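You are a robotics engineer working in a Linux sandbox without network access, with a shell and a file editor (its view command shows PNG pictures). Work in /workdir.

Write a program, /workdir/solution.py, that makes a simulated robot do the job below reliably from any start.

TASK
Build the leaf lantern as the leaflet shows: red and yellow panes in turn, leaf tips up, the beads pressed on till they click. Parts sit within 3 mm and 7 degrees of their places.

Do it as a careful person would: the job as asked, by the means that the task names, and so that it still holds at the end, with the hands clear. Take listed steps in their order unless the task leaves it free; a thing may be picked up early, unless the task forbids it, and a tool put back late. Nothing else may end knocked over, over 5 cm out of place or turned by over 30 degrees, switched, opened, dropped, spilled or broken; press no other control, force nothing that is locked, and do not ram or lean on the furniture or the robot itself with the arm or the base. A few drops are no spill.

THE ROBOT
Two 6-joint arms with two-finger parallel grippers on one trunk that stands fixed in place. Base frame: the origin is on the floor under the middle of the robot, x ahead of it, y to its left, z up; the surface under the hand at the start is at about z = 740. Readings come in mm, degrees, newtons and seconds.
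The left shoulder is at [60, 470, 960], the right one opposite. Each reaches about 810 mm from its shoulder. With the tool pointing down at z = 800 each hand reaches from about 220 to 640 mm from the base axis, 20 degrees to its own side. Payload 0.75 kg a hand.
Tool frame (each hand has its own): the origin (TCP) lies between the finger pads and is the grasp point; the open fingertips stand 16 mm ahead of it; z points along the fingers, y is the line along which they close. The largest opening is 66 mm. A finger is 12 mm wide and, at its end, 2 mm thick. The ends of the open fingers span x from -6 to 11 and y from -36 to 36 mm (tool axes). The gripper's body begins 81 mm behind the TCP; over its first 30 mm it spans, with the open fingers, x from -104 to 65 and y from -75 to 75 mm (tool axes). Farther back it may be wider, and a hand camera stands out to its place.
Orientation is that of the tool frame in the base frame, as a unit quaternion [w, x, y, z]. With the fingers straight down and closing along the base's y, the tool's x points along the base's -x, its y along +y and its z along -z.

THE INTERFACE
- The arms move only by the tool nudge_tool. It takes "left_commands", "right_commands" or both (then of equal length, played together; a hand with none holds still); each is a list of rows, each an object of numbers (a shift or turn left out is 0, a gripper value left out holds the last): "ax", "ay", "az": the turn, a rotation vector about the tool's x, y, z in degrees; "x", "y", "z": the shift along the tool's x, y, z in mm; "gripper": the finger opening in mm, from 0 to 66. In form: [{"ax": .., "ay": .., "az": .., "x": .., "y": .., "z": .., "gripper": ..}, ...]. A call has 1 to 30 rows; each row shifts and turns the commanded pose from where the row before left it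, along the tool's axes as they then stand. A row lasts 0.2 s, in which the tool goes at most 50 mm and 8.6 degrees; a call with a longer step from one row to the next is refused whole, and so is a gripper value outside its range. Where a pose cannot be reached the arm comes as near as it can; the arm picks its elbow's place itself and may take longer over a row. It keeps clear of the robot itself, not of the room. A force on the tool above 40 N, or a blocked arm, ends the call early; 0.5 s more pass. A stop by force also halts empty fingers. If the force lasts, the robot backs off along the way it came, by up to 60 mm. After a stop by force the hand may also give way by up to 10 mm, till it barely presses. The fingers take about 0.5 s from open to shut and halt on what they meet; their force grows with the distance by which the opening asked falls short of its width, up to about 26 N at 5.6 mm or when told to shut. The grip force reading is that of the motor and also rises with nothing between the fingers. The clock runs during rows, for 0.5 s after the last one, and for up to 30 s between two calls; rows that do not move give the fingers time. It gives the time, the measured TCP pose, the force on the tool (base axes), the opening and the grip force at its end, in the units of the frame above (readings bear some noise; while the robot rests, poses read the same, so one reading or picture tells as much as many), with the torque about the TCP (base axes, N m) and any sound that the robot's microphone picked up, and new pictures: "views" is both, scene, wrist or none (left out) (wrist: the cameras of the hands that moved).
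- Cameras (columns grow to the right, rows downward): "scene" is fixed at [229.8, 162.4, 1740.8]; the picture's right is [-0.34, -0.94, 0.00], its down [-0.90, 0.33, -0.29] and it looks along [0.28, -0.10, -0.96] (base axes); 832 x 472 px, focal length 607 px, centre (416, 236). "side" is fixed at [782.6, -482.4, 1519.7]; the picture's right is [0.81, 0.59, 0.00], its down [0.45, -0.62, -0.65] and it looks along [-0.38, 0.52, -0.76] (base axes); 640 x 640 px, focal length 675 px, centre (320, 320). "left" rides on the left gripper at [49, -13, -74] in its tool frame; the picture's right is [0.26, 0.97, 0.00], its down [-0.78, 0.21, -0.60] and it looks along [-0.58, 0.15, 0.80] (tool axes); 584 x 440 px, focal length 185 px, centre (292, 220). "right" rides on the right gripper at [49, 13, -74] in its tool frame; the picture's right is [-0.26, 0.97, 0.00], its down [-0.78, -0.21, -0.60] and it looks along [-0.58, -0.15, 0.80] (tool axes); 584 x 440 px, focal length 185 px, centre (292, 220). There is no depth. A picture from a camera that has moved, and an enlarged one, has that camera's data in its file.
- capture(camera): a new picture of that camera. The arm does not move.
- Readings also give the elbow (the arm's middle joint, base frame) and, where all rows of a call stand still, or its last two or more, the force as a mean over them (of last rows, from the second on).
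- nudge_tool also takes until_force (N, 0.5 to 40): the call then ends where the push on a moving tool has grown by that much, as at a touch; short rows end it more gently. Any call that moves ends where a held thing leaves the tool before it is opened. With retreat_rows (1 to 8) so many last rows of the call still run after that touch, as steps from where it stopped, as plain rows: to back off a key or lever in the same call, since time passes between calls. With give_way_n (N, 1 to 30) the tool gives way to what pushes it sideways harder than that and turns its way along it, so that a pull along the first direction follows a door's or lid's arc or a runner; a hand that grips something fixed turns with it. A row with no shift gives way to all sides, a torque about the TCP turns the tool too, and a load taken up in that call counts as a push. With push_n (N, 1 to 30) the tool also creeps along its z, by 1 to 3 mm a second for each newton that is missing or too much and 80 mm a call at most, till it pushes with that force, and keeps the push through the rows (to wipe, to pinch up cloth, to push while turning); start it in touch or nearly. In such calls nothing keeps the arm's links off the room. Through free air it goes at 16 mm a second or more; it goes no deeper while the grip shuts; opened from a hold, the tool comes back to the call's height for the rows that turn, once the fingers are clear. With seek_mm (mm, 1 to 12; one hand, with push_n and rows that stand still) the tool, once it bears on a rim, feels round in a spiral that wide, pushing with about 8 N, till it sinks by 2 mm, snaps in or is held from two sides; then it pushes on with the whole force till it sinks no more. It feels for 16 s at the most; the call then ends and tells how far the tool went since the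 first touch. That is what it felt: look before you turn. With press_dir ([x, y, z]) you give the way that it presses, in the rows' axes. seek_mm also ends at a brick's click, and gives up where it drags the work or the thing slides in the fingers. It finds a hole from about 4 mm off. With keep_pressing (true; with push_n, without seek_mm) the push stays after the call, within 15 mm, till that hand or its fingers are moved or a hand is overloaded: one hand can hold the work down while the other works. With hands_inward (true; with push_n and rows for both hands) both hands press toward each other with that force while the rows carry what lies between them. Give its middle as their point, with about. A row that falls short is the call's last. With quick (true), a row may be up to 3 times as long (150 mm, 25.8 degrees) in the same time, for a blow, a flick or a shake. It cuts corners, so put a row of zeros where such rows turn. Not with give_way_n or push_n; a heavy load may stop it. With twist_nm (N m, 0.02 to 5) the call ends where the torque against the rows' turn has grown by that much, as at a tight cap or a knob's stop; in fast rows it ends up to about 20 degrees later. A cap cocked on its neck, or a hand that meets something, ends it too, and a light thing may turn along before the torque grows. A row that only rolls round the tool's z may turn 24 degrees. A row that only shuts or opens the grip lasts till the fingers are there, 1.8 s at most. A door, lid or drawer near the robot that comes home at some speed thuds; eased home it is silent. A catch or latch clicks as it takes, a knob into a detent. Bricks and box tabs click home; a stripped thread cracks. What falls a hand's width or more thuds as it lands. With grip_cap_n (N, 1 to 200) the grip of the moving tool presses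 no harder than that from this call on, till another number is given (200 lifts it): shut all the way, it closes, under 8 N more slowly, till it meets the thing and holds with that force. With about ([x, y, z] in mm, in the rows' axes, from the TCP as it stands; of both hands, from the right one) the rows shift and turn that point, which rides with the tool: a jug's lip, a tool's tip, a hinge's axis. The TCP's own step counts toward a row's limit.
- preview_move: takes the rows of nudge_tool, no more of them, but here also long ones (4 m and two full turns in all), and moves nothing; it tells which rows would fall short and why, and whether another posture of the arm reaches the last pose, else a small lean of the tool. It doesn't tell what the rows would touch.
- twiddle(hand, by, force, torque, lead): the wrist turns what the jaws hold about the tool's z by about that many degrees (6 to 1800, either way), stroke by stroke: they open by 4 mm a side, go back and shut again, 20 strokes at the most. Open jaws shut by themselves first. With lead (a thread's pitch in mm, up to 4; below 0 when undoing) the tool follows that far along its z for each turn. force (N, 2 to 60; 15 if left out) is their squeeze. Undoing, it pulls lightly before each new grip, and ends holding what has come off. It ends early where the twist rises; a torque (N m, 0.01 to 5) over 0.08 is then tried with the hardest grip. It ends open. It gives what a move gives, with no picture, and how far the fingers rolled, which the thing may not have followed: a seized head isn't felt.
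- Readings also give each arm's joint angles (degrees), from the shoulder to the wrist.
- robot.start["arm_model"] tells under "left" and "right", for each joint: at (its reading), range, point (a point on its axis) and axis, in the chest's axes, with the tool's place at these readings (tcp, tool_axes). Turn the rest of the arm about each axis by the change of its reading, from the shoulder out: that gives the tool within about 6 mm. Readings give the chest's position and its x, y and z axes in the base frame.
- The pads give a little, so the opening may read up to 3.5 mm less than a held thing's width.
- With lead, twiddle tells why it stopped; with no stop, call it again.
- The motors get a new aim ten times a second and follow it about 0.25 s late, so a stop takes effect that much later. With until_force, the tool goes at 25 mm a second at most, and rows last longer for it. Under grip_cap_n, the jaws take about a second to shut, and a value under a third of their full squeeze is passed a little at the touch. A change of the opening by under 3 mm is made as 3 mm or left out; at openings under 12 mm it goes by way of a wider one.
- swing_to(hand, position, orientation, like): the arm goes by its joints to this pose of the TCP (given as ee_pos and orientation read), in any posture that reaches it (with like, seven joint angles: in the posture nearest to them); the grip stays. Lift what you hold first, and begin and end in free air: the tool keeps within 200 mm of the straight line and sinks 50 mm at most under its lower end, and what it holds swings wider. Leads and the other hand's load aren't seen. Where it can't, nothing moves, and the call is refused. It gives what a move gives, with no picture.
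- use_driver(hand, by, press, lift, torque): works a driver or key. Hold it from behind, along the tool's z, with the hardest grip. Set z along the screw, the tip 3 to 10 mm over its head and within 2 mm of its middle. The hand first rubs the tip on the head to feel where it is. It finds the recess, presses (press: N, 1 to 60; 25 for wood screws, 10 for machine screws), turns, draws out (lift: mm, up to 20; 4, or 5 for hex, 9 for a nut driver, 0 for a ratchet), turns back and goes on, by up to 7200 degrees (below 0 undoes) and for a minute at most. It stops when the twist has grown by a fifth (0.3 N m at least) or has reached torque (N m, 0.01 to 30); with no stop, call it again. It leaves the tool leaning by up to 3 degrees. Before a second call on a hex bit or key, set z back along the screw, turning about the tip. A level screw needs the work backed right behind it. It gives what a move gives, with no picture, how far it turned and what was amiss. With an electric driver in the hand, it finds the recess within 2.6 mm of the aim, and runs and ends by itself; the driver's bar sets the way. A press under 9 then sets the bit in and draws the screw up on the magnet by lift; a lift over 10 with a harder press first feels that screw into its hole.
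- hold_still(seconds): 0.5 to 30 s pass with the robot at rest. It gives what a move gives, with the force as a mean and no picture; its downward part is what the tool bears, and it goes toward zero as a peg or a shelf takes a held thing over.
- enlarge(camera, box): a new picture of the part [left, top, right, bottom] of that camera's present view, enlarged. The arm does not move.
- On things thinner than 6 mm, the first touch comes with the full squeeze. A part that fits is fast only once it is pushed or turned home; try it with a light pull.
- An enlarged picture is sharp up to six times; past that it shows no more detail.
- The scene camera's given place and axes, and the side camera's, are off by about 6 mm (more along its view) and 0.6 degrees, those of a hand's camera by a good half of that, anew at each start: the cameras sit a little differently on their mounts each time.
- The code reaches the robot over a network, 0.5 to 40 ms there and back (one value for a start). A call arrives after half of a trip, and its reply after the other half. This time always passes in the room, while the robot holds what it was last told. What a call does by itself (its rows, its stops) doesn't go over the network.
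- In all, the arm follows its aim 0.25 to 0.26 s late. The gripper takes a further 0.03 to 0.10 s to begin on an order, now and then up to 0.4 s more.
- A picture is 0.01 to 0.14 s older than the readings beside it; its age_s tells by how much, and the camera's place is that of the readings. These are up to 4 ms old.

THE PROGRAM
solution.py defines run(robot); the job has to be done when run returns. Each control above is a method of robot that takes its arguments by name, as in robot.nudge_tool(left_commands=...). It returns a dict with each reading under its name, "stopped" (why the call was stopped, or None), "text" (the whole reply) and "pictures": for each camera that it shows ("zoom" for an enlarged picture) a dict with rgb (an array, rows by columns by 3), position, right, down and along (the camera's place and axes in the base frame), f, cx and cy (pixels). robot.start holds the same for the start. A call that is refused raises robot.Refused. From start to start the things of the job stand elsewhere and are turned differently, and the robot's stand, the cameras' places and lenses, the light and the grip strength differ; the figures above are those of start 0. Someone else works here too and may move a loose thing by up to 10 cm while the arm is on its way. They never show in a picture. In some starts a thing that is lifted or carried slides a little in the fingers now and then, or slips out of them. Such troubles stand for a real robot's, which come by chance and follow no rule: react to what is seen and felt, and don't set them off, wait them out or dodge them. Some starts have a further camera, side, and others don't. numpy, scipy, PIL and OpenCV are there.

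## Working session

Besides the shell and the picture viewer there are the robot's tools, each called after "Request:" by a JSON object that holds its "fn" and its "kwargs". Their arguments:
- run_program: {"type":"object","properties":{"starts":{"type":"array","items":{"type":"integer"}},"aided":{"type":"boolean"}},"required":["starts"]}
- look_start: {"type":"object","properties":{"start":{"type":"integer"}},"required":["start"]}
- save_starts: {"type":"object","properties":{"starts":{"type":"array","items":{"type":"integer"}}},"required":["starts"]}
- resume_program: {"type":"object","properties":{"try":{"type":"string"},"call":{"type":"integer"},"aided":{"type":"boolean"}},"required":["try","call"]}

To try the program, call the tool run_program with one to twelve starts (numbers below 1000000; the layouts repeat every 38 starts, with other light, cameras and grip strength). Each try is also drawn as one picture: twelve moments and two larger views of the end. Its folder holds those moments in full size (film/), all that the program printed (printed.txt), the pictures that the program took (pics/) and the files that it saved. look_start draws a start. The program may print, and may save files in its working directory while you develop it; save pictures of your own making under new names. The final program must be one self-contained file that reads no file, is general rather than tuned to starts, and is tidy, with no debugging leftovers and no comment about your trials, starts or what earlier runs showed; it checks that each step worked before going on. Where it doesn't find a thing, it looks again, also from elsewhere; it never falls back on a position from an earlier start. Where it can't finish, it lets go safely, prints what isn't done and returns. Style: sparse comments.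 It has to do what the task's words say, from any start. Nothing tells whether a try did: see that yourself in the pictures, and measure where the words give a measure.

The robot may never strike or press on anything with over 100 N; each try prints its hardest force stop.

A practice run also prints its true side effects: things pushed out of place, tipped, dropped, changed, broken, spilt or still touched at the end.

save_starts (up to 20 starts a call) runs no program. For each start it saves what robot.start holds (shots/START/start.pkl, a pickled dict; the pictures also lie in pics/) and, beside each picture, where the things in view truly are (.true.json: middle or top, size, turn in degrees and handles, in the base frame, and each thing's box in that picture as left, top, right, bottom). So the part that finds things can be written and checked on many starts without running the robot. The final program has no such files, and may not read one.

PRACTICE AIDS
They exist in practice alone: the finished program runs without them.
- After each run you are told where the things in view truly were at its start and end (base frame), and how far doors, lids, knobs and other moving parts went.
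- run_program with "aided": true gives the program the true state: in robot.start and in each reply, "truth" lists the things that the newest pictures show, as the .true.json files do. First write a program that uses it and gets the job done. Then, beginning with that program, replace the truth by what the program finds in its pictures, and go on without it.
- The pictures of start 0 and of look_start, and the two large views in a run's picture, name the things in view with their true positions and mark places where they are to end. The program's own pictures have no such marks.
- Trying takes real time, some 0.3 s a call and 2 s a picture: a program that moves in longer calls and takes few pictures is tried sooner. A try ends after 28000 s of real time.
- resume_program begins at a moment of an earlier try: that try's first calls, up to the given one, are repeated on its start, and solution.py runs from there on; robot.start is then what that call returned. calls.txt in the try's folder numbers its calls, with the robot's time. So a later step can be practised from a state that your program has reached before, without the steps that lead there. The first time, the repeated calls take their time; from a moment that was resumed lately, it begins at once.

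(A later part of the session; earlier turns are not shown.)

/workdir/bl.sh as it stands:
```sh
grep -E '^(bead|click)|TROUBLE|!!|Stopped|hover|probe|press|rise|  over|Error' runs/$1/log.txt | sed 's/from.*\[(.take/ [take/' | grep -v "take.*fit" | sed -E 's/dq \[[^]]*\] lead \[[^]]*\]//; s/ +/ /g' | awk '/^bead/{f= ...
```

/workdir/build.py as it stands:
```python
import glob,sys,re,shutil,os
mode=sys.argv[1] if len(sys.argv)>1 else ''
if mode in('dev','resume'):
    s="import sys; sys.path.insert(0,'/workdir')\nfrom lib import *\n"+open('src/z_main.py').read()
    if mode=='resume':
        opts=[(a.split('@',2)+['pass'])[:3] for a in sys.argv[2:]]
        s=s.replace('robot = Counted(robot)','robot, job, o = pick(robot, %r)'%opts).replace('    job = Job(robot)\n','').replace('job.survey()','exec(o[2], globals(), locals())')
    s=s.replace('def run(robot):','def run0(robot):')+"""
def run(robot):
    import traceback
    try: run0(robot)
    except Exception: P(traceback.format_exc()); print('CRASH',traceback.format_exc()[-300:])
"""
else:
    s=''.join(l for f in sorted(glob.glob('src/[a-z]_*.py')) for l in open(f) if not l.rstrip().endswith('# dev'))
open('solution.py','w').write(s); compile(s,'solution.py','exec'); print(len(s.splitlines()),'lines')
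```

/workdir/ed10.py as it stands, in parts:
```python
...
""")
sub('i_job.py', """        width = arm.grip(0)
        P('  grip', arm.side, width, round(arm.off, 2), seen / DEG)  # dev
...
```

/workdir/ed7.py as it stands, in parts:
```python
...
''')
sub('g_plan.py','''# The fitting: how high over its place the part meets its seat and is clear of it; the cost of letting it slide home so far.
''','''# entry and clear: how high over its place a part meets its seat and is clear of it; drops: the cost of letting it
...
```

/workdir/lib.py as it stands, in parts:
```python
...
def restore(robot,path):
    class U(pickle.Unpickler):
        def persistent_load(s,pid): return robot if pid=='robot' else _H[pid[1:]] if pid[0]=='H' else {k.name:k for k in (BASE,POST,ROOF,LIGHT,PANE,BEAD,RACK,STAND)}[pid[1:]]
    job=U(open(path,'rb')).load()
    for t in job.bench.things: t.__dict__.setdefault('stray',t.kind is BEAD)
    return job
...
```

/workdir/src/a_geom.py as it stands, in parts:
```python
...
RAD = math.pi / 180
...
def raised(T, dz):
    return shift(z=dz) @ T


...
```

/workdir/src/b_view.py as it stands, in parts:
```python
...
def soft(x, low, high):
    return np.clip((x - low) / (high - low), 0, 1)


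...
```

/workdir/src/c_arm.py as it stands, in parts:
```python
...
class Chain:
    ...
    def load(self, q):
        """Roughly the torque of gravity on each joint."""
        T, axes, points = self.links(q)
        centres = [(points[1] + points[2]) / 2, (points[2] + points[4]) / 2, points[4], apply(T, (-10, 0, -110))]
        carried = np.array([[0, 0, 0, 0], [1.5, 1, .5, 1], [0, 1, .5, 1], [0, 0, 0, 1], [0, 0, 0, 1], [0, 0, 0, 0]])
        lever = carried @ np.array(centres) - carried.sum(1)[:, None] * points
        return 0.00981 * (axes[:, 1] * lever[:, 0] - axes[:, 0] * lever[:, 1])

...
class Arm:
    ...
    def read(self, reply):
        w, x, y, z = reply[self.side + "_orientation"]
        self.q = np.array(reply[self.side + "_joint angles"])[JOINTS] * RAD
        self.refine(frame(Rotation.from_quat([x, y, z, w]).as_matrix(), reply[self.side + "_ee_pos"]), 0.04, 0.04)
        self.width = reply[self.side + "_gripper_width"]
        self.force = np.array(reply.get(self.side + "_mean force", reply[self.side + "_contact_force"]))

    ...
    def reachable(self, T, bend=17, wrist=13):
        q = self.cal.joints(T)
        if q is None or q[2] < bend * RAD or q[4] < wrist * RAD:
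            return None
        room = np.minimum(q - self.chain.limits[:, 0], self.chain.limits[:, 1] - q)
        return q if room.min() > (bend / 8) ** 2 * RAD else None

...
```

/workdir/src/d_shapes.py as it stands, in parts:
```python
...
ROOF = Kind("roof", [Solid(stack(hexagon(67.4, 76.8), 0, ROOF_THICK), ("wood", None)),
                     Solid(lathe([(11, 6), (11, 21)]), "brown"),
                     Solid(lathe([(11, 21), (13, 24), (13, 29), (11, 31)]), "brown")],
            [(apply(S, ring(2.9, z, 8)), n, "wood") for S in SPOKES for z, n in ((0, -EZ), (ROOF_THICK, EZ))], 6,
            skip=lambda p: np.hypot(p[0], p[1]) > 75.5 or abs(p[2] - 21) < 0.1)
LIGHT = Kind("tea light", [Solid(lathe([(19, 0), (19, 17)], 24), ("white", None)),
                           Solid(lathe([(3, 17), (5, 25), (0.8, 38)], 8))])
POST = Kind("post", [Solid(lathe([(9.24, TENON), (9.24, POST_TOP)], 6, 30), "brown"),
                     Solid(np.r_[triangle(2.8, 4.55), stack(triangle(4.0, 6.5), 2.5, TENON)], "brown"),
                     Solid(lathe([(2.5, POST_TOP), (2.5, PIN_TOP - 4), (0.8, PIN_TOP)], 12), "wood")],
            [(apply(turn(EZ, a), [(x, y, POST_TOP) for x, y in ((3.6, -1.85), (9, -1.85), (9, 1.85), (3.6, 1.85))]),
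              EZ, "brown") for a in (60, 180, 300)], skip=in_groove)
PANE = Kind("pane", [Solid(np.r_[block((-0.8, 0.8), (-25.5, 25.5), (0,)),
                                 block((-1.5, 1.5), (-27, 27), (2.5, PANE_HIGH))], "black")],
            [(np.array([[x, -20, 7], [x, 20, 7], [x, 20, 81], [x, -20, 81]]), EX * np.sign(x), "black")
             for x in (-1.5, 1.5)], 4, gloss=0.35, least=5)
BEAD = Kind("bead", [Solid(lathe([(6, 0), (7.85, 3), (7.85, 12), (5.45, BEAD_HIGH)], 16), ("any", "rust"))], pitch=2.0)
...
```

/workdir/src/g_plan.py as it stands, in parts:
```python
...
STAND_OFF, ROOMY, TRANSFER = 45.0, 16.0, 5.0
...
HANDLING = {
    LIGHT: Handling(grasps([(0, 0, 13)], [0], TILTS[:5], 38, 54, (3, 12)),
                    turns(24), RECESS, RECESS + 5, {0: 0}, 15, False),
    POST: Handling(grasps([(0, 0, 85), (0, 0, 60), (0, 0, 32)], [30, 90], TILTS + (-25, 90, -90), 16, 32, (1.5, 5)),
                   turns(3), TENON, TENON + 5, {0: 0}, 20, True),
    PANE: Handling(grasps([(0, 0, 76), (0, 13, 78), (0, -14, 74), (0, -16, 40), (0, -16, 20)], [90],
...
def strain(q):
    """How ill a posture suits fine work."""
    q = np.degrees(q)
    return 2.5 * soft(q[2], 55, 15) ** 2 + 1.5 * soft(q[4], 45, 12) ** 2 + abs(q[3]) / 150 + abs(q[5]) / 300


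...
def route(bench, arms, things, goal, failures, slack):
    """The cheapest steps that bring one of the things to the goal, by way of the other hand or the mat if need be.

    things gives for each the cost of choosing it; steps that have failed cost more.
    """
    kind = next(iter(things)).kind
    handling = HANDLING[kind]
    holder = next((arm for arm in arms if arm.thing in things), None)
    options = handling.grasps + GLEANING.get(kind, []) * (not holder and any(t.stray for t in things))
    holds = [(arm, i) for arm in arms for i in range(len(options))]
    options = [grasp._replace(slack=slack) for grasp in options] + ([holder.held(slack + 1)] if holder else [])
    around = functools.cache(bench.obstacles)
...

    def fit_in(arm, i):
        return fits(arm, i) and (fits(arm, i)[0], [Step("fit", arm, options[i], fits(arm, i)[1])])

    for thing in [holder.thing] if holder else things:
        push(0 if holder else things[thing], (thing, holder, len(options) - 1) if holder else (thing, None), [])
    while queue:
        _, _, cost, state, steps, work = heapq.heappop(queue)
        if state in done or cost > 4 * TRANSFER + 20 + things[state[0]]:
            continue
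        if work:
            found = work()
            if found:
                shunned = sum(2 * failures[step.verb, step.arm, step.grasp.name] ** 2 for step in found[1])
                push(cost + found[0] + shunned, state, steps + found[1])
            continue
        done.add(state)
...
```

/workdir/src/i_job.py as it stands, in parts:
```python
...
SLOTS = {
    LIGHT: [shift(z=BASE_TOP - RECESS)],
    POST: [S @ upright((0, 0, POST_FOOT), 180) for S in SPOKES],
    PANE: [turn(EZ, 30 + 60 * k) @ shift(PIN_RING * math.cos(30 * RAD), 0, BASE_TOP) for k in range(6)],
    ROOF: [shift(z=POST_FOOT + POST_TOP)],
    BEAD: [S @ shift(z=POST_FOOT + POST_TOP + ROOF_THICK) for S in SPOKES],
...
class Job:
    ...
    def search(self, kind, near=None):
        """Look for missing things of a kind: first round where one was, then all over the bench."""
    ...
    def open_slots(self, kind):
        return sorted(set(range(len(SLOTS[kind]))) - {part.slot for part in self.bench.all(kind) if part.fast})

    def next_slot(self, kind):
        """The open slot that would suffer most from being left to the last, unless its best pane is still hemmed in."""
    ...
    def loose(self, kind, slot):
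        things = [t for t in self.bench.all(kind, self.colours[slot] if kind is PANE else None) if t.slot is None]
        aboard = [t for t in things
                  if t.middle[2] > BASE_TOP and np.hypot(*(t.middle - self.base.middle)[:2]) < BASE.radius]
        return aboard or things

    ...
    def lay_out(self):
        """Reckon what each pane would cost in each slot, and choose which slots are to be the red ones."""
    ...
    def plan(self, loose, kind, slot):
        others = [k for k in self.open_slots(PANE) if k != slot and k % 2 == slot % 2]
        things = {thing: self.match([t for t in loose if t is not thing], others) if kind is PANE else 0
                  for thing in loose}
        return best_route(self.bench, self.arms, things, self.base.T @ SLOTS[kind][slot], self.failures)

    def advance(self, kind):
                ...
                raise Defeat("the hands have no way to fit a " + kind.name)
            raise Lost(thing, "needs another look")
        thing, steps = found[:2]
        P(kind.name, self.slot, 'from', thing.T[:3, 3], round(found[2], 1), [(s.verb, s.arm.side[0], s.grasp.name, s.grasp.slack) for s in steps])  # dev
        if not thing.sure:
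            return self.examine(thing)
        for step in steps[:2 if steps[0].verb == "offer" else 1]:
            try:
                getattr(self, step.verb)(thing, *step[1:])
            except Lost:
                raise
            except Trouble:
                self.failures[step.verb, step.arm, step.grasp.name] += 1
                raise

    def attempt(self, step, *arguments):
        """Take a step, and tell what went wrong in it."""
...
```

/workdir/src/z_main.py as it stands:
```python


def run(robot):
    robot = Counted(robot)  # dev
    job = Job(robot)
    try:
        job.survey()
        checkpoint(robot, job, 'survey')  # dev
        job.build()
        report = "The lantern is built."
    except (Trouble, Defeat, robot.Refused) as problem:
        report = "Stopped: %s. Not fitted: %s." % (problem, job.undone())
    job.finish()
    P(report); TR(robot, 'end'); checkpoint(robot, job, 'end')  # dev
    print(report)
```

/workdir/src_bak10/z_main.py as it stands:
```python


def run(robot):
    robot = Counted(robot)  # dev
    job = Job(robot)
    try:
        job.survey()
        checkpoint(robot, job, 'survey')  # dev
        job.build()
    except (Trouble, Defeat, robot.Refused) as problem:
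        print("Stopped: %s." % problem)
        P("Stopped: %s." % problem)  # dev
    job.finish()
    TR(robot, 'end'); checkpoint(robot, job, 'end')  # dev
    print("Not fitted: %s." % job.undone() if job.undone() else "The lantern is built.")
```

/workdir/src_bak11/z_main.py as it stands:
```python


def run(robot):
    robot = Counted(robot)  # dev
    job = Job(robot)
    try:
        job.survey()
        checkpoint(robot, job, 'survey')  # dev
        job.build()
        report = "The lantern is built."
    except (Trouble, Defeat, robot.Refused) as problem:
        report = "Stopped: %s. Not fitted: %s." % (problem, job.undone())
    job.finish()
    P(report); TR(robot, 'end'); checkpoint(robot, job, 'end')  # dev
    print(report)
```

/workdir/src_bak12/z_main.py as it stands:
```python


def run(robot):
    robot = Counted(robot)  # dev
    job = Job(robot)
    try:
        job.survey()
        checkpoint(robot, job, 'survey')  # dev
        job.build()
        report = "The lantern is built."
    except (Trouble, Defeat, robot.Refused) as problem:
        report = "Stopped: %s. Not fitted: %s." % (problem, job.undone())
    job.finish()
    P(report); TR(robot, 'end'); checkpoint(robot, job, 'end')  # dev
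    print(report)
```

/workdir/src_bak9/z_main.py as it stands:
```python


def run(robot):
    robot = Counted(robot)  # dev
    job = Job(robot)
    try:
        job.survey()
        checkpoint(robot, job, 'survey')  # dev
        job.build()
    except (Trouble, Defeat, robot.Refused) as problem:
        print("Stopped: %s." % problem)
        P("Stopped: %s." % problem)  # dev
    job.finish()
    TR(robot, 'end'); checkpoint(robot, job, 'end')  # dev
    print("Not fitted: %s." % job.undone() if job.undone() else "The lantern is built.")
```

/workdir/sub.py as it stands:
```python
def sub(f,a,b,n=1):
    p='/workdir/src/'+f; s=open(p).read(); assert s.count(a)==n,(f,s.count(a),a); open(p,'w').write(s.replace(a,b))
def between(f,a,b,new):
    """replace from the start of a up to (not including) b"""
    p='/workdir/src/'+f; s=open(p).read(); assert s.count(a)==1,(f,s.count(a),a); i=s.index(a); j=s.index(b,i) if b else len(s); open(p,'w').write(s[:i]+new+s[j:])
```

View /workdir/runs/041_start989/film.png

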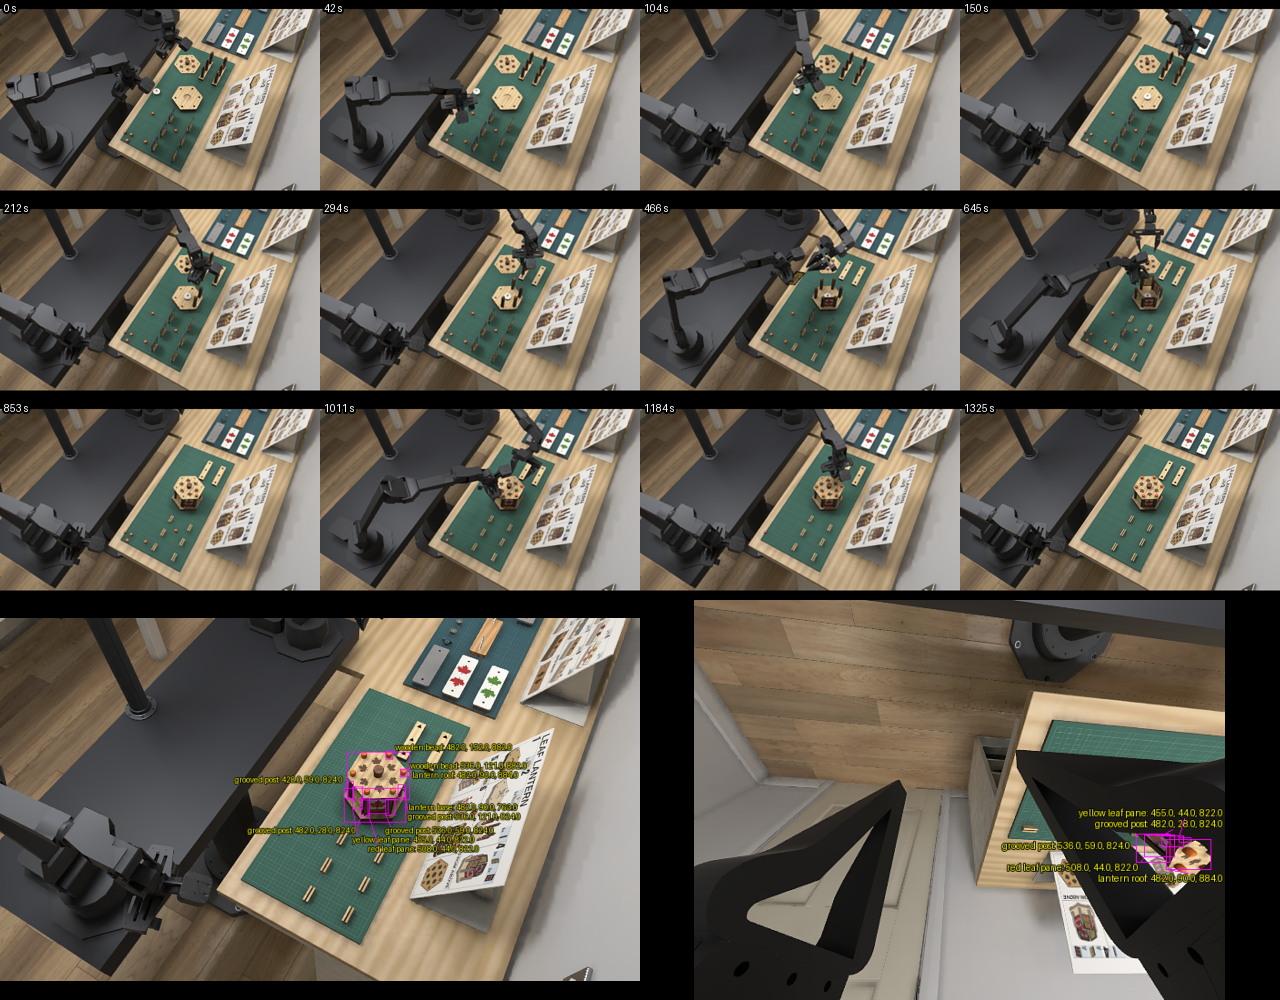

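```bash
cd /workdir && for s in 989 992; do echo == $s; grep -v '^    #' runs/041_start$s/log.txt | grep -v '^   T ' | grep -B5 -A7 -E 'TROUBLE' | sed -E 's/\(\(0, 0, [0-9.]+\), //g' | cut -c1-170; done; sh bl.sh 041_start988 | cut -c1-130 | grep -B4 -A5 '^click' | head -50
```

```text
== 989
  hold bead [ 0.33  0.11 -0.44 -0.12 -0.13  0.12] 0.77 0.78 86 3
  lantern [ 0.21 -0.07  0.01 -0.01  0.    0.01] 0.66 358 True
  watch [-0.71  0.78  0.23 -0.01 -0.01 -0.  ] 0.68 182
  hold bead [ 0.47  0.09 -0.94 -0.02 -1.17  0.05] 0.61 0.62 79 3
  hover [-1.08 -1.78  1.74  0.53 -0.39  0.08] 8.55
  TROUBLE no straight way for the right arm
checkpoint 996 trouble cpu 246 {'swi': (2, 0.49), 'nud': (584, 3.54), 'cap': (213, 0.98), 'enl': (197, 0.91)}
bead 2 from [415.48 129.85 126.74] 16.3 [('rest', 'r', 0, 30, (2.5, 12.5)), 3), ('take', 'l', 0, 0, (2.5, 12.5)), 2), ('fit', 'l', 0, 0, (2.5, 12.5)), 2)]
  hold bead [-0.09  0.04  0.49  0.01  0.35 -0.01] 0.71 0.72 68 2
bead 2 from [322.94  11.8    0.  ] 0.8 [('take', 'l', 0, 0, (2.5, 12.5)), 0), ('fit', 'l', 0, 0, (2.5, 12.5)), 0)]
  examine [323.5   11.65   7.9 ] 0 0.65 0.49
bead 2 from [323.5   11.65   0.  ] 0.8 [('take', 'l', 0, 0, (2.5, 12.5)), 0), ('fit', 'l', 0, 0, (2.5, 12.5)), 0)]
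  locate bead [-0.05 -0.08  0.02 -0.4  -0.34 -0.1 ] 0.58 212 True
== 992
  draw [-0.25 -0.51 -3.35 -0.    0.31  0.12] 0
  draw [-0.35 -0.51  2.32 -0.08  0.19  0.13] 0
  hold roof [ 0.89 -0.28  0.07 -0.04 -0.08 -0.36] 0.9 0.9 193 2
roof 0 from [363.85 320.33  17.97] 0.9 [('fit', 'l', 0, 0, (2, 7)), 1)]
  !! stopped in row 4 (left hand): the held thing left the tool; the commanded pose is now the measured one stopped in row 4 (left hand): the held thing left the tool; th
  TROUBLE the roof slipped out of the fingers
checkpoint 612 trouble cpu 126 {'swi': (3, 0.61), 'nud': (369, 3.18), 'cap': (128, 0.94), 'enl': (112, 0.92)}
   cand roof 374.0 321.0 0 [367.33 319.22  -0.  ] 28 0.94 381
   ends [0.3  0.55]
   fallen [367. 321.  12.] [367.37 321.94   5.17] 9 0.3 0.55
   ends [0.1  0.13 0.19 0.13]
   fallen [252. 241.  52.] [247.67 245.33  44.19] 89 0.19 0.13
   ends [0.95 0.32]
   fallen [407. 321.   7.] [367.36 319.25  15.53] 0 0.95 0.32
   again [(1.01, array([367.33, 319.22,  15.5 ])), (0.93, array([367.36, 319.25,  15.53]))]
  search roof []
roof 0 from [367.33 319.22  -0.  ] 0.8 [('take', 'l', 0, 0, (2, 7)), 0), ('fit', 'l', 0, 0, (2, 7)), 0)]
  locate roof [ 0.42  0.29  0.01  0.06 -0.2   1.74] 0.02 238 True
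  TROUBLE the roof is not where it was
checkpoint 623 trouble cpu 132 {'swi': (3, 0.61), 'nud': (375, 3.25), 'cap': (132, 0.94), 'enl': (113, 0.92)}
   cand roof 402.0 383.0 0 [395.73 384.51   0.  ] 32 0.9 338
   ends [0.89 0.29]
   fallen [397. 386.  12.] [395.72 384.45  15.61] 0 0.89 0.29
   again [(0.97, array([395.73, 384.51,  15.5 ])), (0.89, array([395.72, 384.45,  15.61]))]
  search roof []
roof 0 from [395.73 384.51   0.  ] 0.9 [('take', 'l', 0, 0, (2, 7)), 0), ('fit', 'l', 0, 0, (2, 7)), 0)]
bead 5 from [ 364.34 -233.97 16.89] 6.1 [('fit', 'r', ((0, 0, 7.9), 0, 60, (2.5, 12.5)), 1)]
 hover [-0.34 -0.14 11.59 -0.44 -0.26 -0.22] 0.81
 probe [ 1.38 0.26 3.17 0.2 -0.6 0.03] [2.3 0.9 1.1]
 press 29 [-2.14 3.33] [-0.56 -0.17 1.57] [-4.18 -5.69 26.97] False 0 (n=15)
click left ((0, 0, 15.8), 0, 30, (6, 16))
 over [-0.21 0.27 4.9 ]
 press 20 [1.88 0.5 ] [-0.56 0.42 1.22] [ 3.68 -2.86 20.96] False 0 (n=7)
 !! None heard: snap
 press 23 [2.32 0.17] [ 0.08 -0.03 0.63] [ 5.3 -4.15 25.03] True 1 (n=1)
bead 0 from [373.24 13.13 16.65] 1.7 [('fit', 'l', ((0, 0, 7.9), 0, 15, (2.5, 12.5)), 1)]
--
bead 1 from [374.02 10.4 16.38] 0.9 [('fit', 'l', ((0, 0, 7.9), 0, 0, (2.5, 12.5)), 1)]
 hover [ 0.15 -0.51 10.37 0.19 0.06 -0.07] 1.36
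 probe [ 0.05 -0.44 1.18 0.19 0.06 -0.06] [ 7.5 -4. 5. ]
 press 17 [0.74 0.03] [-1.34 1.03 -4.38] [-1.65 1.29 12.29] False 4 (n=6)
click left ((0, 0, 15.8), 0, 15, (6, 16))
 over [-0.21 0.15 4.07]
 press 17 [ 0.69 -1.16] [-0.22 -0.27 0.35] [ 1.89 -1.07 18.44] False 4 (n=6)
 !! None heard: snap
 press 20 [ 0.86 -0.94] [-0.3 0.79 -0.15] [ 4.71 -2.45 19.94] True 5 (n=1)
bead 2 from [375.54 11.22 18.5 ] 0.7 [('fit', 'l', ((0, 0, 7.9), 0, 0, (2.5, 12.5)), 1)]
 hover [-0.05 -0.26 12.3 0.08 0.3 -0.03] 0.59
 probe [-0.18 0.05 0.86 -0.08 0.02 -0.07] [-1.7 1.9 6.9]
 press 20 [ 3.48 -0.84] [-0.44 0.46 -3.51] [-1.33 1. 16.92] False 5 (n=7)
click left ((0, 0, 15.8), 0, 0, (2, 16))
 over [-0.53 0.46 3.66]
 press 14 [2.33 2.21] [-1.4 0.53 0.3 ] [-0.62 -0.25 13.07] False 5 (n=5)
 !! None heard: snap
 press 17 [3.45 1.79] [-0.26 -0.22 -0.53] [ 1.35 -1.84 16.28] True 6 (n=1)
```

```bash
cd /workdir && grep -v '^    #' runs/041_start989/log.txt | grep -v '^   T ' | grep -B24 'TROUBLE' | sed -E 's/\(\(0, 0, [0-9.]+\), //g' | cut -c1-170; python3 - <<'EOF'
from lib import *
M=pickle.load(open('runs/041_start989/moves.pkl','rb'))
for m in M:
    if 975<=m[-1]<=996: print(m[-1],m[0],m[1],m[2],'q0',np.round(m[4]/RAD,1),'aim',np.round((m[6]-m[4])/RAD,1),'got',np.round((m[10]-m[4])/RAD,1))
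EOF
```

```text
  hold bead [ 0.    0.02  0.02 -0.01  0.1  -0.01] 0.62 0.62 110 2
  seen [-0.19 -0.05  1.17  0.08 -0.08 -0.08]
  press 2 [-0.69  0.93] [ 0.76 -1.07  1.38] dq [-0.03 -0.04  0.04  0.06  0.01 -0.02] lead [-0.06 -1.    0.55 -0.03 -0.07  0.02] [ 1.02 -0.95  7.85] False 4
  press 5 [-1.3   1.78] [ 0.35 -0.74  1.18] dq [-0.01 -0.07  0.13  0.03  0.04 -0.01] lead [-0.1  -0.67  0.74 -0.    0.08  0.02] [ 5.17 -3.6  11.82] False 4
  press 8 [-1.58  2.37] [-0.39 -0.32  0.99] dq [ 0.01 -0.25  0.47  0.01 -0.13 -0.  ] lead [-0.15 -0.18  0.66  0.01  0.35  0.02] [ 4.17 -3.27 13.42] False 4
  !! None heard: snap
  press 11 [-1.27  2.63] [-1.43  0.49  0.05] dq [-0.01 -0.26  0.68  0.04 -0.04 -0.01] lead [-0.18  0.18  0.66 -0.02  0.25  0.03] [ 3.82 -2.75 13.15] True 5
  home [-1.44  0.48  0.05 -0.05  0.03  0.04] [ 3.82 -2.75 13.15] 0
checkpoint 957 bead 1 cpu 240 {'swi': (2, 0.49), 'nud': (559, 3.54), 'cap': (206, 0.99), 'enl': (190, 0.91)}
bead 2 from [ 283.27 -217.89    0.  ] 4.8 [('take', 'r', 0, 30, (2.5, 12.5)), 0), ('fit', 'r', 0, 30, (2.5, 12.5)), 0)]
  locate bead [ 0.07  0.1  -0.01 -0.16  0.41 -0.77] 0.69 184 True
  locate bead [ 0.01  0.13 -0.01 -0.05  0.25 -0.47] 0.69 184 True
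  grip right 14.3 0.31 [ 0.09 -0.11  0.31  0.11 -0.06  0.16]
  draw [-0.13  0.01 -8.18 -0.    0.15  0.1 ] 0
  draw [ 0.71  0.12 -0.92  0.2   0.03  0.15] 0
  hold bead [-2.09  0.21 -0.6  -0.08 -0.48  0.09] 0.75 0.76 77 2
bead 2 from [ 283.84 -217.55   14.88] 3.7 [('fit', 'r', 0, 30, (2.5, 12.5)), 1)]
  lantern [ 0.17 -0.11  0.01 -0.    0.01 -0.02] 0.65 393 True
  watch [-0.43  0.34 -0.01 -0.02 -0.02  0.07] 0.66 210
  hold bead [ 0.33  0.11 -0.44 -0.12 -0.13  0.12] 0.77 0.78 86 3
  lantern [ 0.21 -0.07  0.01 -0.01  0.    0.01] 0.66 358 True
  watch [-0.71  0.78  0.23 -0.01 -0.01 -0.  ] 0.68 182
  hold bead [ 0.47  0.09 -0.94 -0.02 -1.17  0.05] 0.61 0.62 79 3
  hover [-1.08 -1.78  1.74  0.53 -0.39  0.08] 8.55
  TROUBLE no straight way for the right arm
975 right True 32 q0 [  40.5   35.   100.2   10.1   72.7 -166.1] aim [ 17.4  29.  -84.5  -8.4  -3.8 165.6] got [ 17.4  23.9 -74.4  -8.5  -9.  165.6]
976 right True 1 q0 [57.9 58.9 25.7  1.6 63.8 -0.6] aim [ 0.   3.5 -5.7  0.1  2.4  0.1] got [-0.   2.1 -2.7  0.2  0.9  0. ]
977 left True 13 q0 [  9.5 -24.9 122.   -0.   80.2 -10.4] aim [ 10.3  29.9  -4.6  42.8 -35.4 -76.5] got [ 10.6  29.7  -4.6  42.3 -35.3 -75.4]
982 right True 1 q0 [57.9 60.9 23.5  1.7 64.3 -0.6] aim [ 0.   0.8 -1.1  0.2  0.  -0.2] got [ 0.   2.1 -3.6  0.2  1.4 -0. ]
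983 right True 1 q0 [57.9 63.  19.9  1.9 65.7 -0.6] aim [ 0.1 -0.2  0.4 -0.4 -0.1  0.1] got [ 0.1 -0.4  1.6 -0.6 -0.7  0. ]
988 right True 1 q0 [58.  62.3 22.   1.1 64.8 -0.6] aim [ 0.   0.8 -2.   0.2  0.8  0. ] got [ 0.   0.   0.8  0.2 -1.   0. ]
989 right True 1 q0 [58.1 62.4 22.8  1.3 63.8 -0.5] aim [ 0.   0.4 -2.2 -0.1  1.4  0. ] got [-0.  -0.2 -0.7 -0.1  0.7  0. ]
990 right True 1 q0 [58.  62.1 22.1  1.2 64.5 -0.5] aim [ 0.   0.9 -2.   0.1  0.9  0. ] got [ 0.   0.1 -0.   0.3 -0.1 -0.1]
991 right True 1 q0 [58.1 62.2 22.1  1.5 64.4 -0.6] aim [ 0.   0.8 -2.  -0.2  1.   0.1] got [-0.   0.2  0.6  0.  -0.4  0. ]
992 right True 1 q0 [58.  62.4 22.7  1.5 64.  -0.6] aim [ 0.   0.5 -2.2 -0.2  1.2  0. ] got [ 0.  -0.   0.1 -0.  -0.  -0. ]
993 right True 1 q0 [58.  62.4 22.8  1.5 64.  -0.6] aim [ 0.   0.8 -3.8 -0.3  2.1  0. ] got [ 0.  -1.2  2.8 -0.1 -1.8 -0.1]
994 right True 1 q0 [58.  61.2 25.6  1.4 62.2 -0.7] aim [ 0.   0.7 -3.2 -0.2  1.8  0.2] got [ 0.  -0.2 -0.9 -0.4  0.7  0.1]
995 right True 1 q0 [58.1 60.9 24.7  1.  62.9 -0.6] aim [ 0.   1.2 -2.8  0.2  1.4  0.1] got [-0.   1.  -2.5  0.2  1.6 -0. ]
996 right True 1 q0 [58.  61.9 22.2  1.2 64.5 -0.6] aim [ 0.   1.1 -2.   0.1  0.9  0.1] got [-0.   0.2  1.4  0.1 -1.1 -0. ]
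```

```bash
cd /workdir && python3 - <<'EOF'
from lib import *
import glob
rows=[]
for d in sorted(glob.glob('runs/04[01]_*')):
    M=pickle.load(open(d+'/moves.pkl','rb'))
    for m in M:
        if m[1]:
            J=m[12]; e=J@(m[10]-m[6]); rows.append((m[6][2]/RAD,m[10][2]/RAD,np.linalg.norm(e[:3]),m[2],d[5:],m[-1],m[0],m[9][2]/RAD,e[2]))
A=np.array([r[:4] for r in rows])
for lo,hi in [(0,12),(12,15),(15,17),(17,19),(19,21),(21,23),(23,26),(26,30),(30,40),(40,180)]:
    s=A[(A[:,0]>=lo)&(A[:,0]<hi)]
    if len(s): print(lo,hi,len(s),'got-aim',np.percentile(s[:,1]-s[:,0],[10,50,90]),'err',np.percentile(s[:,2],[50,90,99]))
import collections
c=collections.defaultdict(list)
for r in rows:
    if r[0]<23: c[r[4],r[6]].append((r[5],round(r[0]),round(r[1]),round(r[2],1)))
for k,v in c.items(): print(k,len(v),v[:7])
EOF
```

```text
12 15 1 got-aim [-0.33 -0.33 -0.33] err [1.17 1.17 1.17]
15 17 5 got-aim [-1.65  2.2   6.95] err [3.2  5.5  5.94]
17 19 7 got-aim [-0.54  0.21  3.91] err [10.23 16.73 17.12]
19 21 21 got-aim [-1.06  1.3   2.85] err [ 2.65  8.15 13.45]
21 23 31 got-aim [-1.68  0.23  1.6 ] err [ 2.79  6.37 10.72]
23 26 49 got-aim [-1.37  0.16  1.17] err [ 2.71  7.29 13.94]
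26 30 110 got-aim [-0.89  0.14  1.25] err [ 1.67  5.1  11.92]
30 40 1067 got-aim [-0.84 -0.01  0.72] err [1.8  4.56 9.34]
40 180 8915 got-aim [-0.35  0.    0.38] err [1.31 2.75 6.5 ]
('040_start200', 'left') 1 [(396, 23, 24, np.float64(5.6))]
('040_start202', 'right') 1 [(825, 17, 19, np.float64(1.7))]
('040_start203', 'right') 1 [(482, 23, 23, np.float64(1.9))]
('040_start204', 'left') 2 [(358, 20, 22, np.float64(2.6)), (359, 23, 24, np.float64(1.4))]
('040_start204', 'right') 2 [(902, 19, 20, np.float64(3.2)), (903, 22, 24, np.float64(2.0))]
('040_start205', 'left') 1 [(549, 21, 20, np.float64(1.0))]
('040_start210', 'left') 1 [(560, 16, 16, np.float64(1.4))]
('040_start214', 'right') 1 [(403, 23, 24, np.float64(2.0))]
('041_start989', 'right') 13 [(975, 16, 26, np.float64(6.0)), (976, 20, 23, np.float64(2.5)), (982, 22, 20, np.float64(1.3)), (983, 20, 22, np.float64(5.6)), (988, 20, 23, np.float64(7.8)), (989, 21, 22, np.float64(1.7)), (990, 20, 22, np.float64(2.6))]
('041_start990', 'right') 20 [(954, 17, 14, np.float64(4.8)), (955, 21, 22, np.float64(3.2)), (961, 21, 22, np.float64(6.2)), (962, 22, 21, np.float64(2.8)), (963, 21, 19, np.float64(4.3)), (964, 20, 21, np.float64(2.9)), (965, 20, 19, np.float64(0.7))]
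('041_start993', 'right') 4 [(580, 19, 19, np.float64(0.7)), (587, 21, 20, np.float64(2.0)), (588, 21, 20, np.float64(1.9)), (900, 21, 22, np.float64(1.1))]
('041_start996', 'right') 8 [(393, 22, 21, np.float64(1.6)), (394, 16, 19, np.float64(3.2)), (397, 20, 18, np.float64(2.6)), (398, 19, 21, np.float64(17.2)), (399, 18, 17, np.float64(11.6)), (400, 19, 21, np.float64(14.2)), (401, 18, 20, np.float64(10.2))]
('041_start997', 'right') 10 [(370, 15, 14, np.float64(1.2)), (371, 22, 21, np.float64(1.6)), (377, 21, 20, np.float64(9.6)), (378, 22, 22, np.float64(1.9)), (379, 22, 22, np.float64(1.9)), (380, 22, 20, np.float64(6.4)), (381, 21, 22, np.float64(1.0))]
```

```bash
cd /workdir && python3 - <<'EOF'
from lib import *
for s,a,b in ((996,392,412),(997,369,390),(990,953,975)):
    M=pickle.load(open('runs/041_start%d/moves.pkl'%s,'rb')); print(s)
    for m in M:
        if a<=m[-1]<=b and m[0]=='right': print(m[-1],m[1],m[2],'elbow from %.1f aim %.1f cmd %.1f got %.1f'%(m[4][2]/RAD,m[6][2]/RAD,m[9][2]/RAD,m[10][2]/RAD),'err',np.round((m[12]@(m[10]-m[6]))[:3],1))
EOF
for s in 996 997 990; do grep -E '^(pane|bead|post)|hover|^checkpoint' runs/041_start$s/log.txt | sed -E 's/\(\(0, 0, [0-9.]+\), //g; s/cpu.*//' | cut -c1-140 | awk -v s=$s '/^checkpoint/{n=$2; if((s==996&&n>400&&n<450)||(s==997&&n>380&&n<420)||(s==990&&n>965&&n<1020))print buf $0; buf=""; next}{buf=buf $0 "\n"}'; done
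```

```text
996
392 True 1 elbow from 100.4 aim 100.3 cmd 99.4 got 100.2 err [-0.5  0.2 -1.7]
393 True 17 elbow from 100.2 aim 21.6 cmd 20.7 got 21.3 err [-0.7  1.2  0.9]
394 True 1 elbow from 21.3 aim 16.5 cmd 15.7 got 18.8 err [-2.2  0.1 -2.3]
397 True 1 elbow from 18.9 aim 19.7 cmd 19.0 got 18.1 err [-1.3  0.4  2.3]
398 True 1 elbow from 18.1 aim 18.8 cmd 18.7 got 20.8 err [ -1.5  -0.6 -17.1]
399 True 1 elbow from 20.8 aim 18.1 cmd 16.6 got 17.4 err [-1.1 -0.7 11.5]
400 True 1 elbow from 17.4 aim 19.5 cmd 18.9 got 20.7 err [ -0.4  -0.4 -14.2]
401 True 1 elbow from 20.7 aim 18.4 cmd 16.8 got 20.5 err [ -1.3   0.5 -10.1]
402 True 1 elbow from 20.5 aim 18.9 cmd 16.8 got 19.1 err [-0.2 -1.1 -1.1]
403 True 4 elbow from 19.1 aim 25.7 cmd 24.7 got 24.7 err [ 0.2 -0.  -8. ]
406 True 1 elbow from 24.8 aim 25.1 cmd 24.5 got 26.5 err [-0.8  0.1 -6.4]
407 True 1 elbow from 26.5 aim 26.5 cmd 25.2 got 26.4 err [-0.8  0.2 -4.2]
408 True 1 elbow from 26.4 aim 25.8 cmd 24.4 got 25.9 err [-0.1 -0.4 -0.2]
409 False 4 elbow from 25.9 aim 29.0 cmd 28.2 got 26.9 err [1.2 0.8 5.2]
412 False 3 elbow from 26.8 aim 23.7 cmd 22.1 got 25.2 err [ 0.  -0.8 -0.4]
997
369 True 2 elbow from 108.0 aim 107.3 cmd 106.5 got 107.6 err [-0.9  0.1 -0.1]
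370 True 17 elbow from 107.6 aim 14.8 cmd 11.5 got 14.5 err [-1.   0.3 -0.5]
371 True 1 elbow from 14.5 aim 21.6 cmd 20.8 got 21.2 err [-0.2 -0.2 -1.5]
377 True 1 elbow from 20.4 aim 21.0 cmd 20.4 got 20.1 err [-1.6  0.2  9.5]
378 True 1 elbow from 20.1 aim 21.9 cmd 21.5 got 21.6 err [-0.8  0.5  1.7]
379 True 1 elbow from 21.6 aim 21.9 cmd 21.7 got 21.6 err [-0.8  0.4  1.7]
380 True 1 elbow from 21.6 aim 22.2 cmd 22.1 got 20.5 err [-0.4 -0.4  6.3]
381 True 1 elbow from 20.5 aim 21.5 cmd 21.9 got 21.5 err [-0.9  0.4 -0. ]
382 True 4 elbow from 21.5 aim 31.6 cmd 31.8 got 31.1 err [-0.6  0.3 -4.9]
387 True 1 elbow from 30.8 aim 30.8 cmd 30.8 got 31.3 err [ 0.3  0.3 -3.1]
388 True 1 elbow from 31.3 aim 31.6 cmd 31.7 got 31.3 err [-0.7 -0.8 -3. ]
389 True 1 elbow from 31.3 aim 30.8 cmd 30.3 got 31.8 err [ 0.1  0.4 -4.7]
390 True 1 elbow from 31.8 aim 32.1 cmd 32.1 got 32.1 err [-0.8  0.1 -3. ]
990
953 True 2 elbow from 69.5 aim 69.5 cmd 68.8 got 69.8 err [-0.1 -0.9 -1. ]
954 True 16 elbow from 69.8 aim 16.9 cmd 9.9 got 14.4 err [0.4 1.1 4.6]
955 True 2 elbow from 14.4 aim 21.1 cmd 18.3 got 21.5 err [-0.3 -0.6 -3.2]
961 True 1 elbow from 20.0 aim 20.9 cmd 18.0 got 21.7 err [0.1 0.5 6.2]
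962 True 1 elbow from 21.7 aim 21.7 cmd 18.2 got 21.4 err [-0.2  0.1 -2.8]
963 True 1 elbow from 21.4 aim 20.9 cmd 17.0 got 19.0 err [ 1.3 -0.1  4.1]
964 True 1 elbow from 19.0 aim 19.6 cmd 16.8 got 20.8 err [-0.1 -0.5 -2.9]
965 True 1 elbow from 20.8 aim 20.4 cmd 16.6 got 19.3 err [0.1 0.5 0.4]
966 True 1 elbow from 19.3 aim 21.7 cmd 19.4 got 22.4 err [-0.4  0.4  1.7]
973 True 1 elbow from 21.5 aim 22.0 cmd 19.5 got 22.0 err [-0.5  0.1  5.3]
974 True 1 elbow from 22.0 aim 21.8 cmd 18.4 got 21.1 err [0.4 0.3 1.2]
975 False 5 elbow from 21.1 aim 23.3 cmd 21.2 got 23.8 err [0.1 0.5 7.2]
pane 5 from [ 500.33 -144.67    0.01] 17.1 [('take', 'r', 0, 52, (2, 10)), 0), ('fit', 'r', 0, 52, (2, 10)), 0)]
pane 5 from [ 499.8  -144.53   22.53] 7.4 [('fit', 'r', 0, 52, (2, 10)), 1)]
  hover [-0.35 -0.33 92.8   0.18  0.42 -0.02] 1.07
  hover [-0.1  -0.92 88.18  0.18  0.64  0.16] 4.02
checkpoint 432 pane 5 
pane 4 from [ 400.06 -264.8     0.03] 10.2 [('take', 'r', 90, 15, (2, 8)), 0), ('fit', 'r', 90, 15, (2, 8)), 0)]
pane 4 from [ 398.92 -264.18   18.86] 2.5 [('fit', 'r', 90, 15, (2, 8)), 1)]
  hover [-0.36 -0.25 91.83 -0.26  0.2   0.05] 0.98
checkpoint 405 pane 4 
```

```bash
cd /workdir && cat > plans.py <<'EOF'
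"""offline: plan the whole job from a survey checkpoint; list the steps with a stretched elbow"""
import lib
from lib import *
import glob,re,sys
extra=float(sys.argv[1]); old=lib.strain
lib.strain=lambda q: old(q)+extra*soft(q[2]/RAD,27,19)
lib.P=lambda *a:None
for d in sys.argv[2:]:
    d='runs/'+d; n=int(re.search(r'checkpoint (\d+) survey',open(d+'/log.txt').read()).group(1))
    job=restore(None,d+'/ck_%04d.pkl'%n); t0=time.time(); total=0; low=[]; worst=0
    for kind in (LIGHT,POST,PANE,ROOF,BEAD):
        if kind is PANE: job.lay_out()
        while job.open_slots(kind):
            k=job.next_slot(kind); loose=job.loose(kind,k)
            if not loose: break
            f=job.plan(loose,kind,k)
            if not f: low.append((kind.name,k,'NONE')); break
            thing,steps,cost=f; total+=len(steps)
            for s in steps:
                if s.verb=='offer': continue
                rise=HANDLING[kind].clear if s.verb=='fit' else HANDLING[kind].lift
                e=min(s.arm.reachable(raised(s.T@s.grasp.pose,r),1,0)[2]/RAD for r in (0,rise))
                if e<25: low.append('%s%d %s %.0f'%(kind.name[:2],k,s.verb,e))
            thing.T,thing.slot,thing.fast=job.base.T@SLOTS[kind][k],k,True
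    print(d[9:],extra,'steps',total,low,round(time.time()-t0),flush=True)
EOF
L="041_start988 041_start989 041_start990 041_start993 041_start996 041_start997 041_start1004 040_start204 040_start205 040_start210 040_start202"
(timeout 560 python3 plans.py 0 $L > a.txt 2>&1 & timeout 560 python3 plans.py 6 $L > b.txt 2>&1; wait); paste -d'\n' a.txt b.txt
```

```text
start988 0.0 steps 50 [] 151
start988 6.0 steps 50 [] 150
start989 0.0 steps 44 [] 94
start989 6.0 steps 44 [] 97
start990 0.0 steps 46 [] 134
start990 6.0 steps 46 [] 130
start993 0.0 steps 42 [] 117
start993 6.0 steps 42 [] 117
```

```bash
cd /workdir && cat > ed11.py <<'EOF'
from sub import *
sub('g_plan.py', """    return 2.5 * soft(q[2], 55, 15) ** 2 + 1.5 * soft(q[4], 45, 12) ** 2 + abs(q[3]) / 150 + abs(q[5]) / 300
""", """    stretched = 2.5 * soft(q[2], 55, 15) ** 2 + 6 * soft(q[2], 27, 19)
    return stretched + 1.5 * soft(q[4], 45, 12) ** 2 + abs(q[3]) / 150 + abs(q[5]) / 300
""")
sub('g_plan.py', "cost > 4 * TRANSFER + 20 + things", "cost > 4 * TRANSFER + 30 + things")
sub('g_plan.py', "things gives for each the cost of choosing it; steps that have failed cost more.", "things gives for each the cost of choosing it; steps that were in vain before cost more.")
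sub('i_job.py', """            try:
                getattr(self, step.verb)(thing, *step[1:])
            except Lost:
                raise
            except Trouble:
                self.failures[step.verb, step.arm, step.grasp.name] += 1
                raise
""", """            key = step.verb, step.arm, step.grasp.name
            try:
                getattr(self, step.verb)(thing, *step[1:])
            except Trouble as trouble:
                self.failures[key] += not isinstance(trouble, Lost)
                raise
            # Counting the detours keeps the plans from going round in circles.
            self.failures[key] += step.verb in ("rest", "offer")
""")
EOF
python3 ed11.py && python3 build.py && python3 lint.py && cp solution.py clean_v3.py; timeout 280 python3 mc.py 1 40 > a.txt 2>&1 & cd /workdir; timeout 280 python3 mc.py 2 40 > b.txt 2>&1; wait; tail -n 3 a.txt b.txt | cut -c1-200; grep -c None a.txt b.txt
```

```text
2496 lines
unused top: []
unused attrs: []
unused in offer ['grasp']
undefined: []
long lines []
dev words []
==> a.txt <==
034_start114 edge lying [ 315.77 -250.45   -1.15] edge 15.2 room 30.0 axis -71 slot 5 (np.float64(16.6), [('t', 'r', (0, 0), 22, 0), ('r', 'r', (0, 0), 22, 0), ('t', 'l', (0, -30), 29, 0), ('f', 'l', 
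036_start160 stand up [ 496.82 -111.73    7.85] edge -165.8 room 4.4 axis 0 slot 1 (np.float64(15.9), [('t', 'r', (0, 50), 21, 0), ('r', 'r', (0, 50), 21, 0), ('t', 'l', (0, 30), 29, 0), ('f', 'l', (0
bad 0 of 40 115

==> b.txt <==
034_start118 edge lying [268.66 -41.48  -1.15] edge 11.3 room 30.0 axis 156 slot 2 (np.float64(16.4), [('t', 'l', (0, -90), 21, 0), ('r', 'l', (0, -90), 21, 0), ('t', 'l', (0, 60), 29, 0), ('f', 'l', 
034_start118 edge lying [270.33  51.17  -1.15] edge 9.7 room 30.0 axis 42 slot 1 (np.float64(17.9), [('t', 'l', (0, 130), 21, 0), ('r', 'l', (0, 130), 21, 0), ('t', 'l', (0, 60), 29, 0), ('f', 'l', (0
bad 0 of 40 121
a.txt:0
b.txt:0
```

```bash
cd /workdir && cp -r src src_bak13 && python3 build.py dev; python3 -c "print([s%38 for s in (2015,2016,2019,2022,2023,2028,2029,2034,2031,2033,2036,2042)])"
```

```text
22 lines
[1, 2, 5, 8, 9, 14, 15, 20, 17, 19, 22, 28]
```

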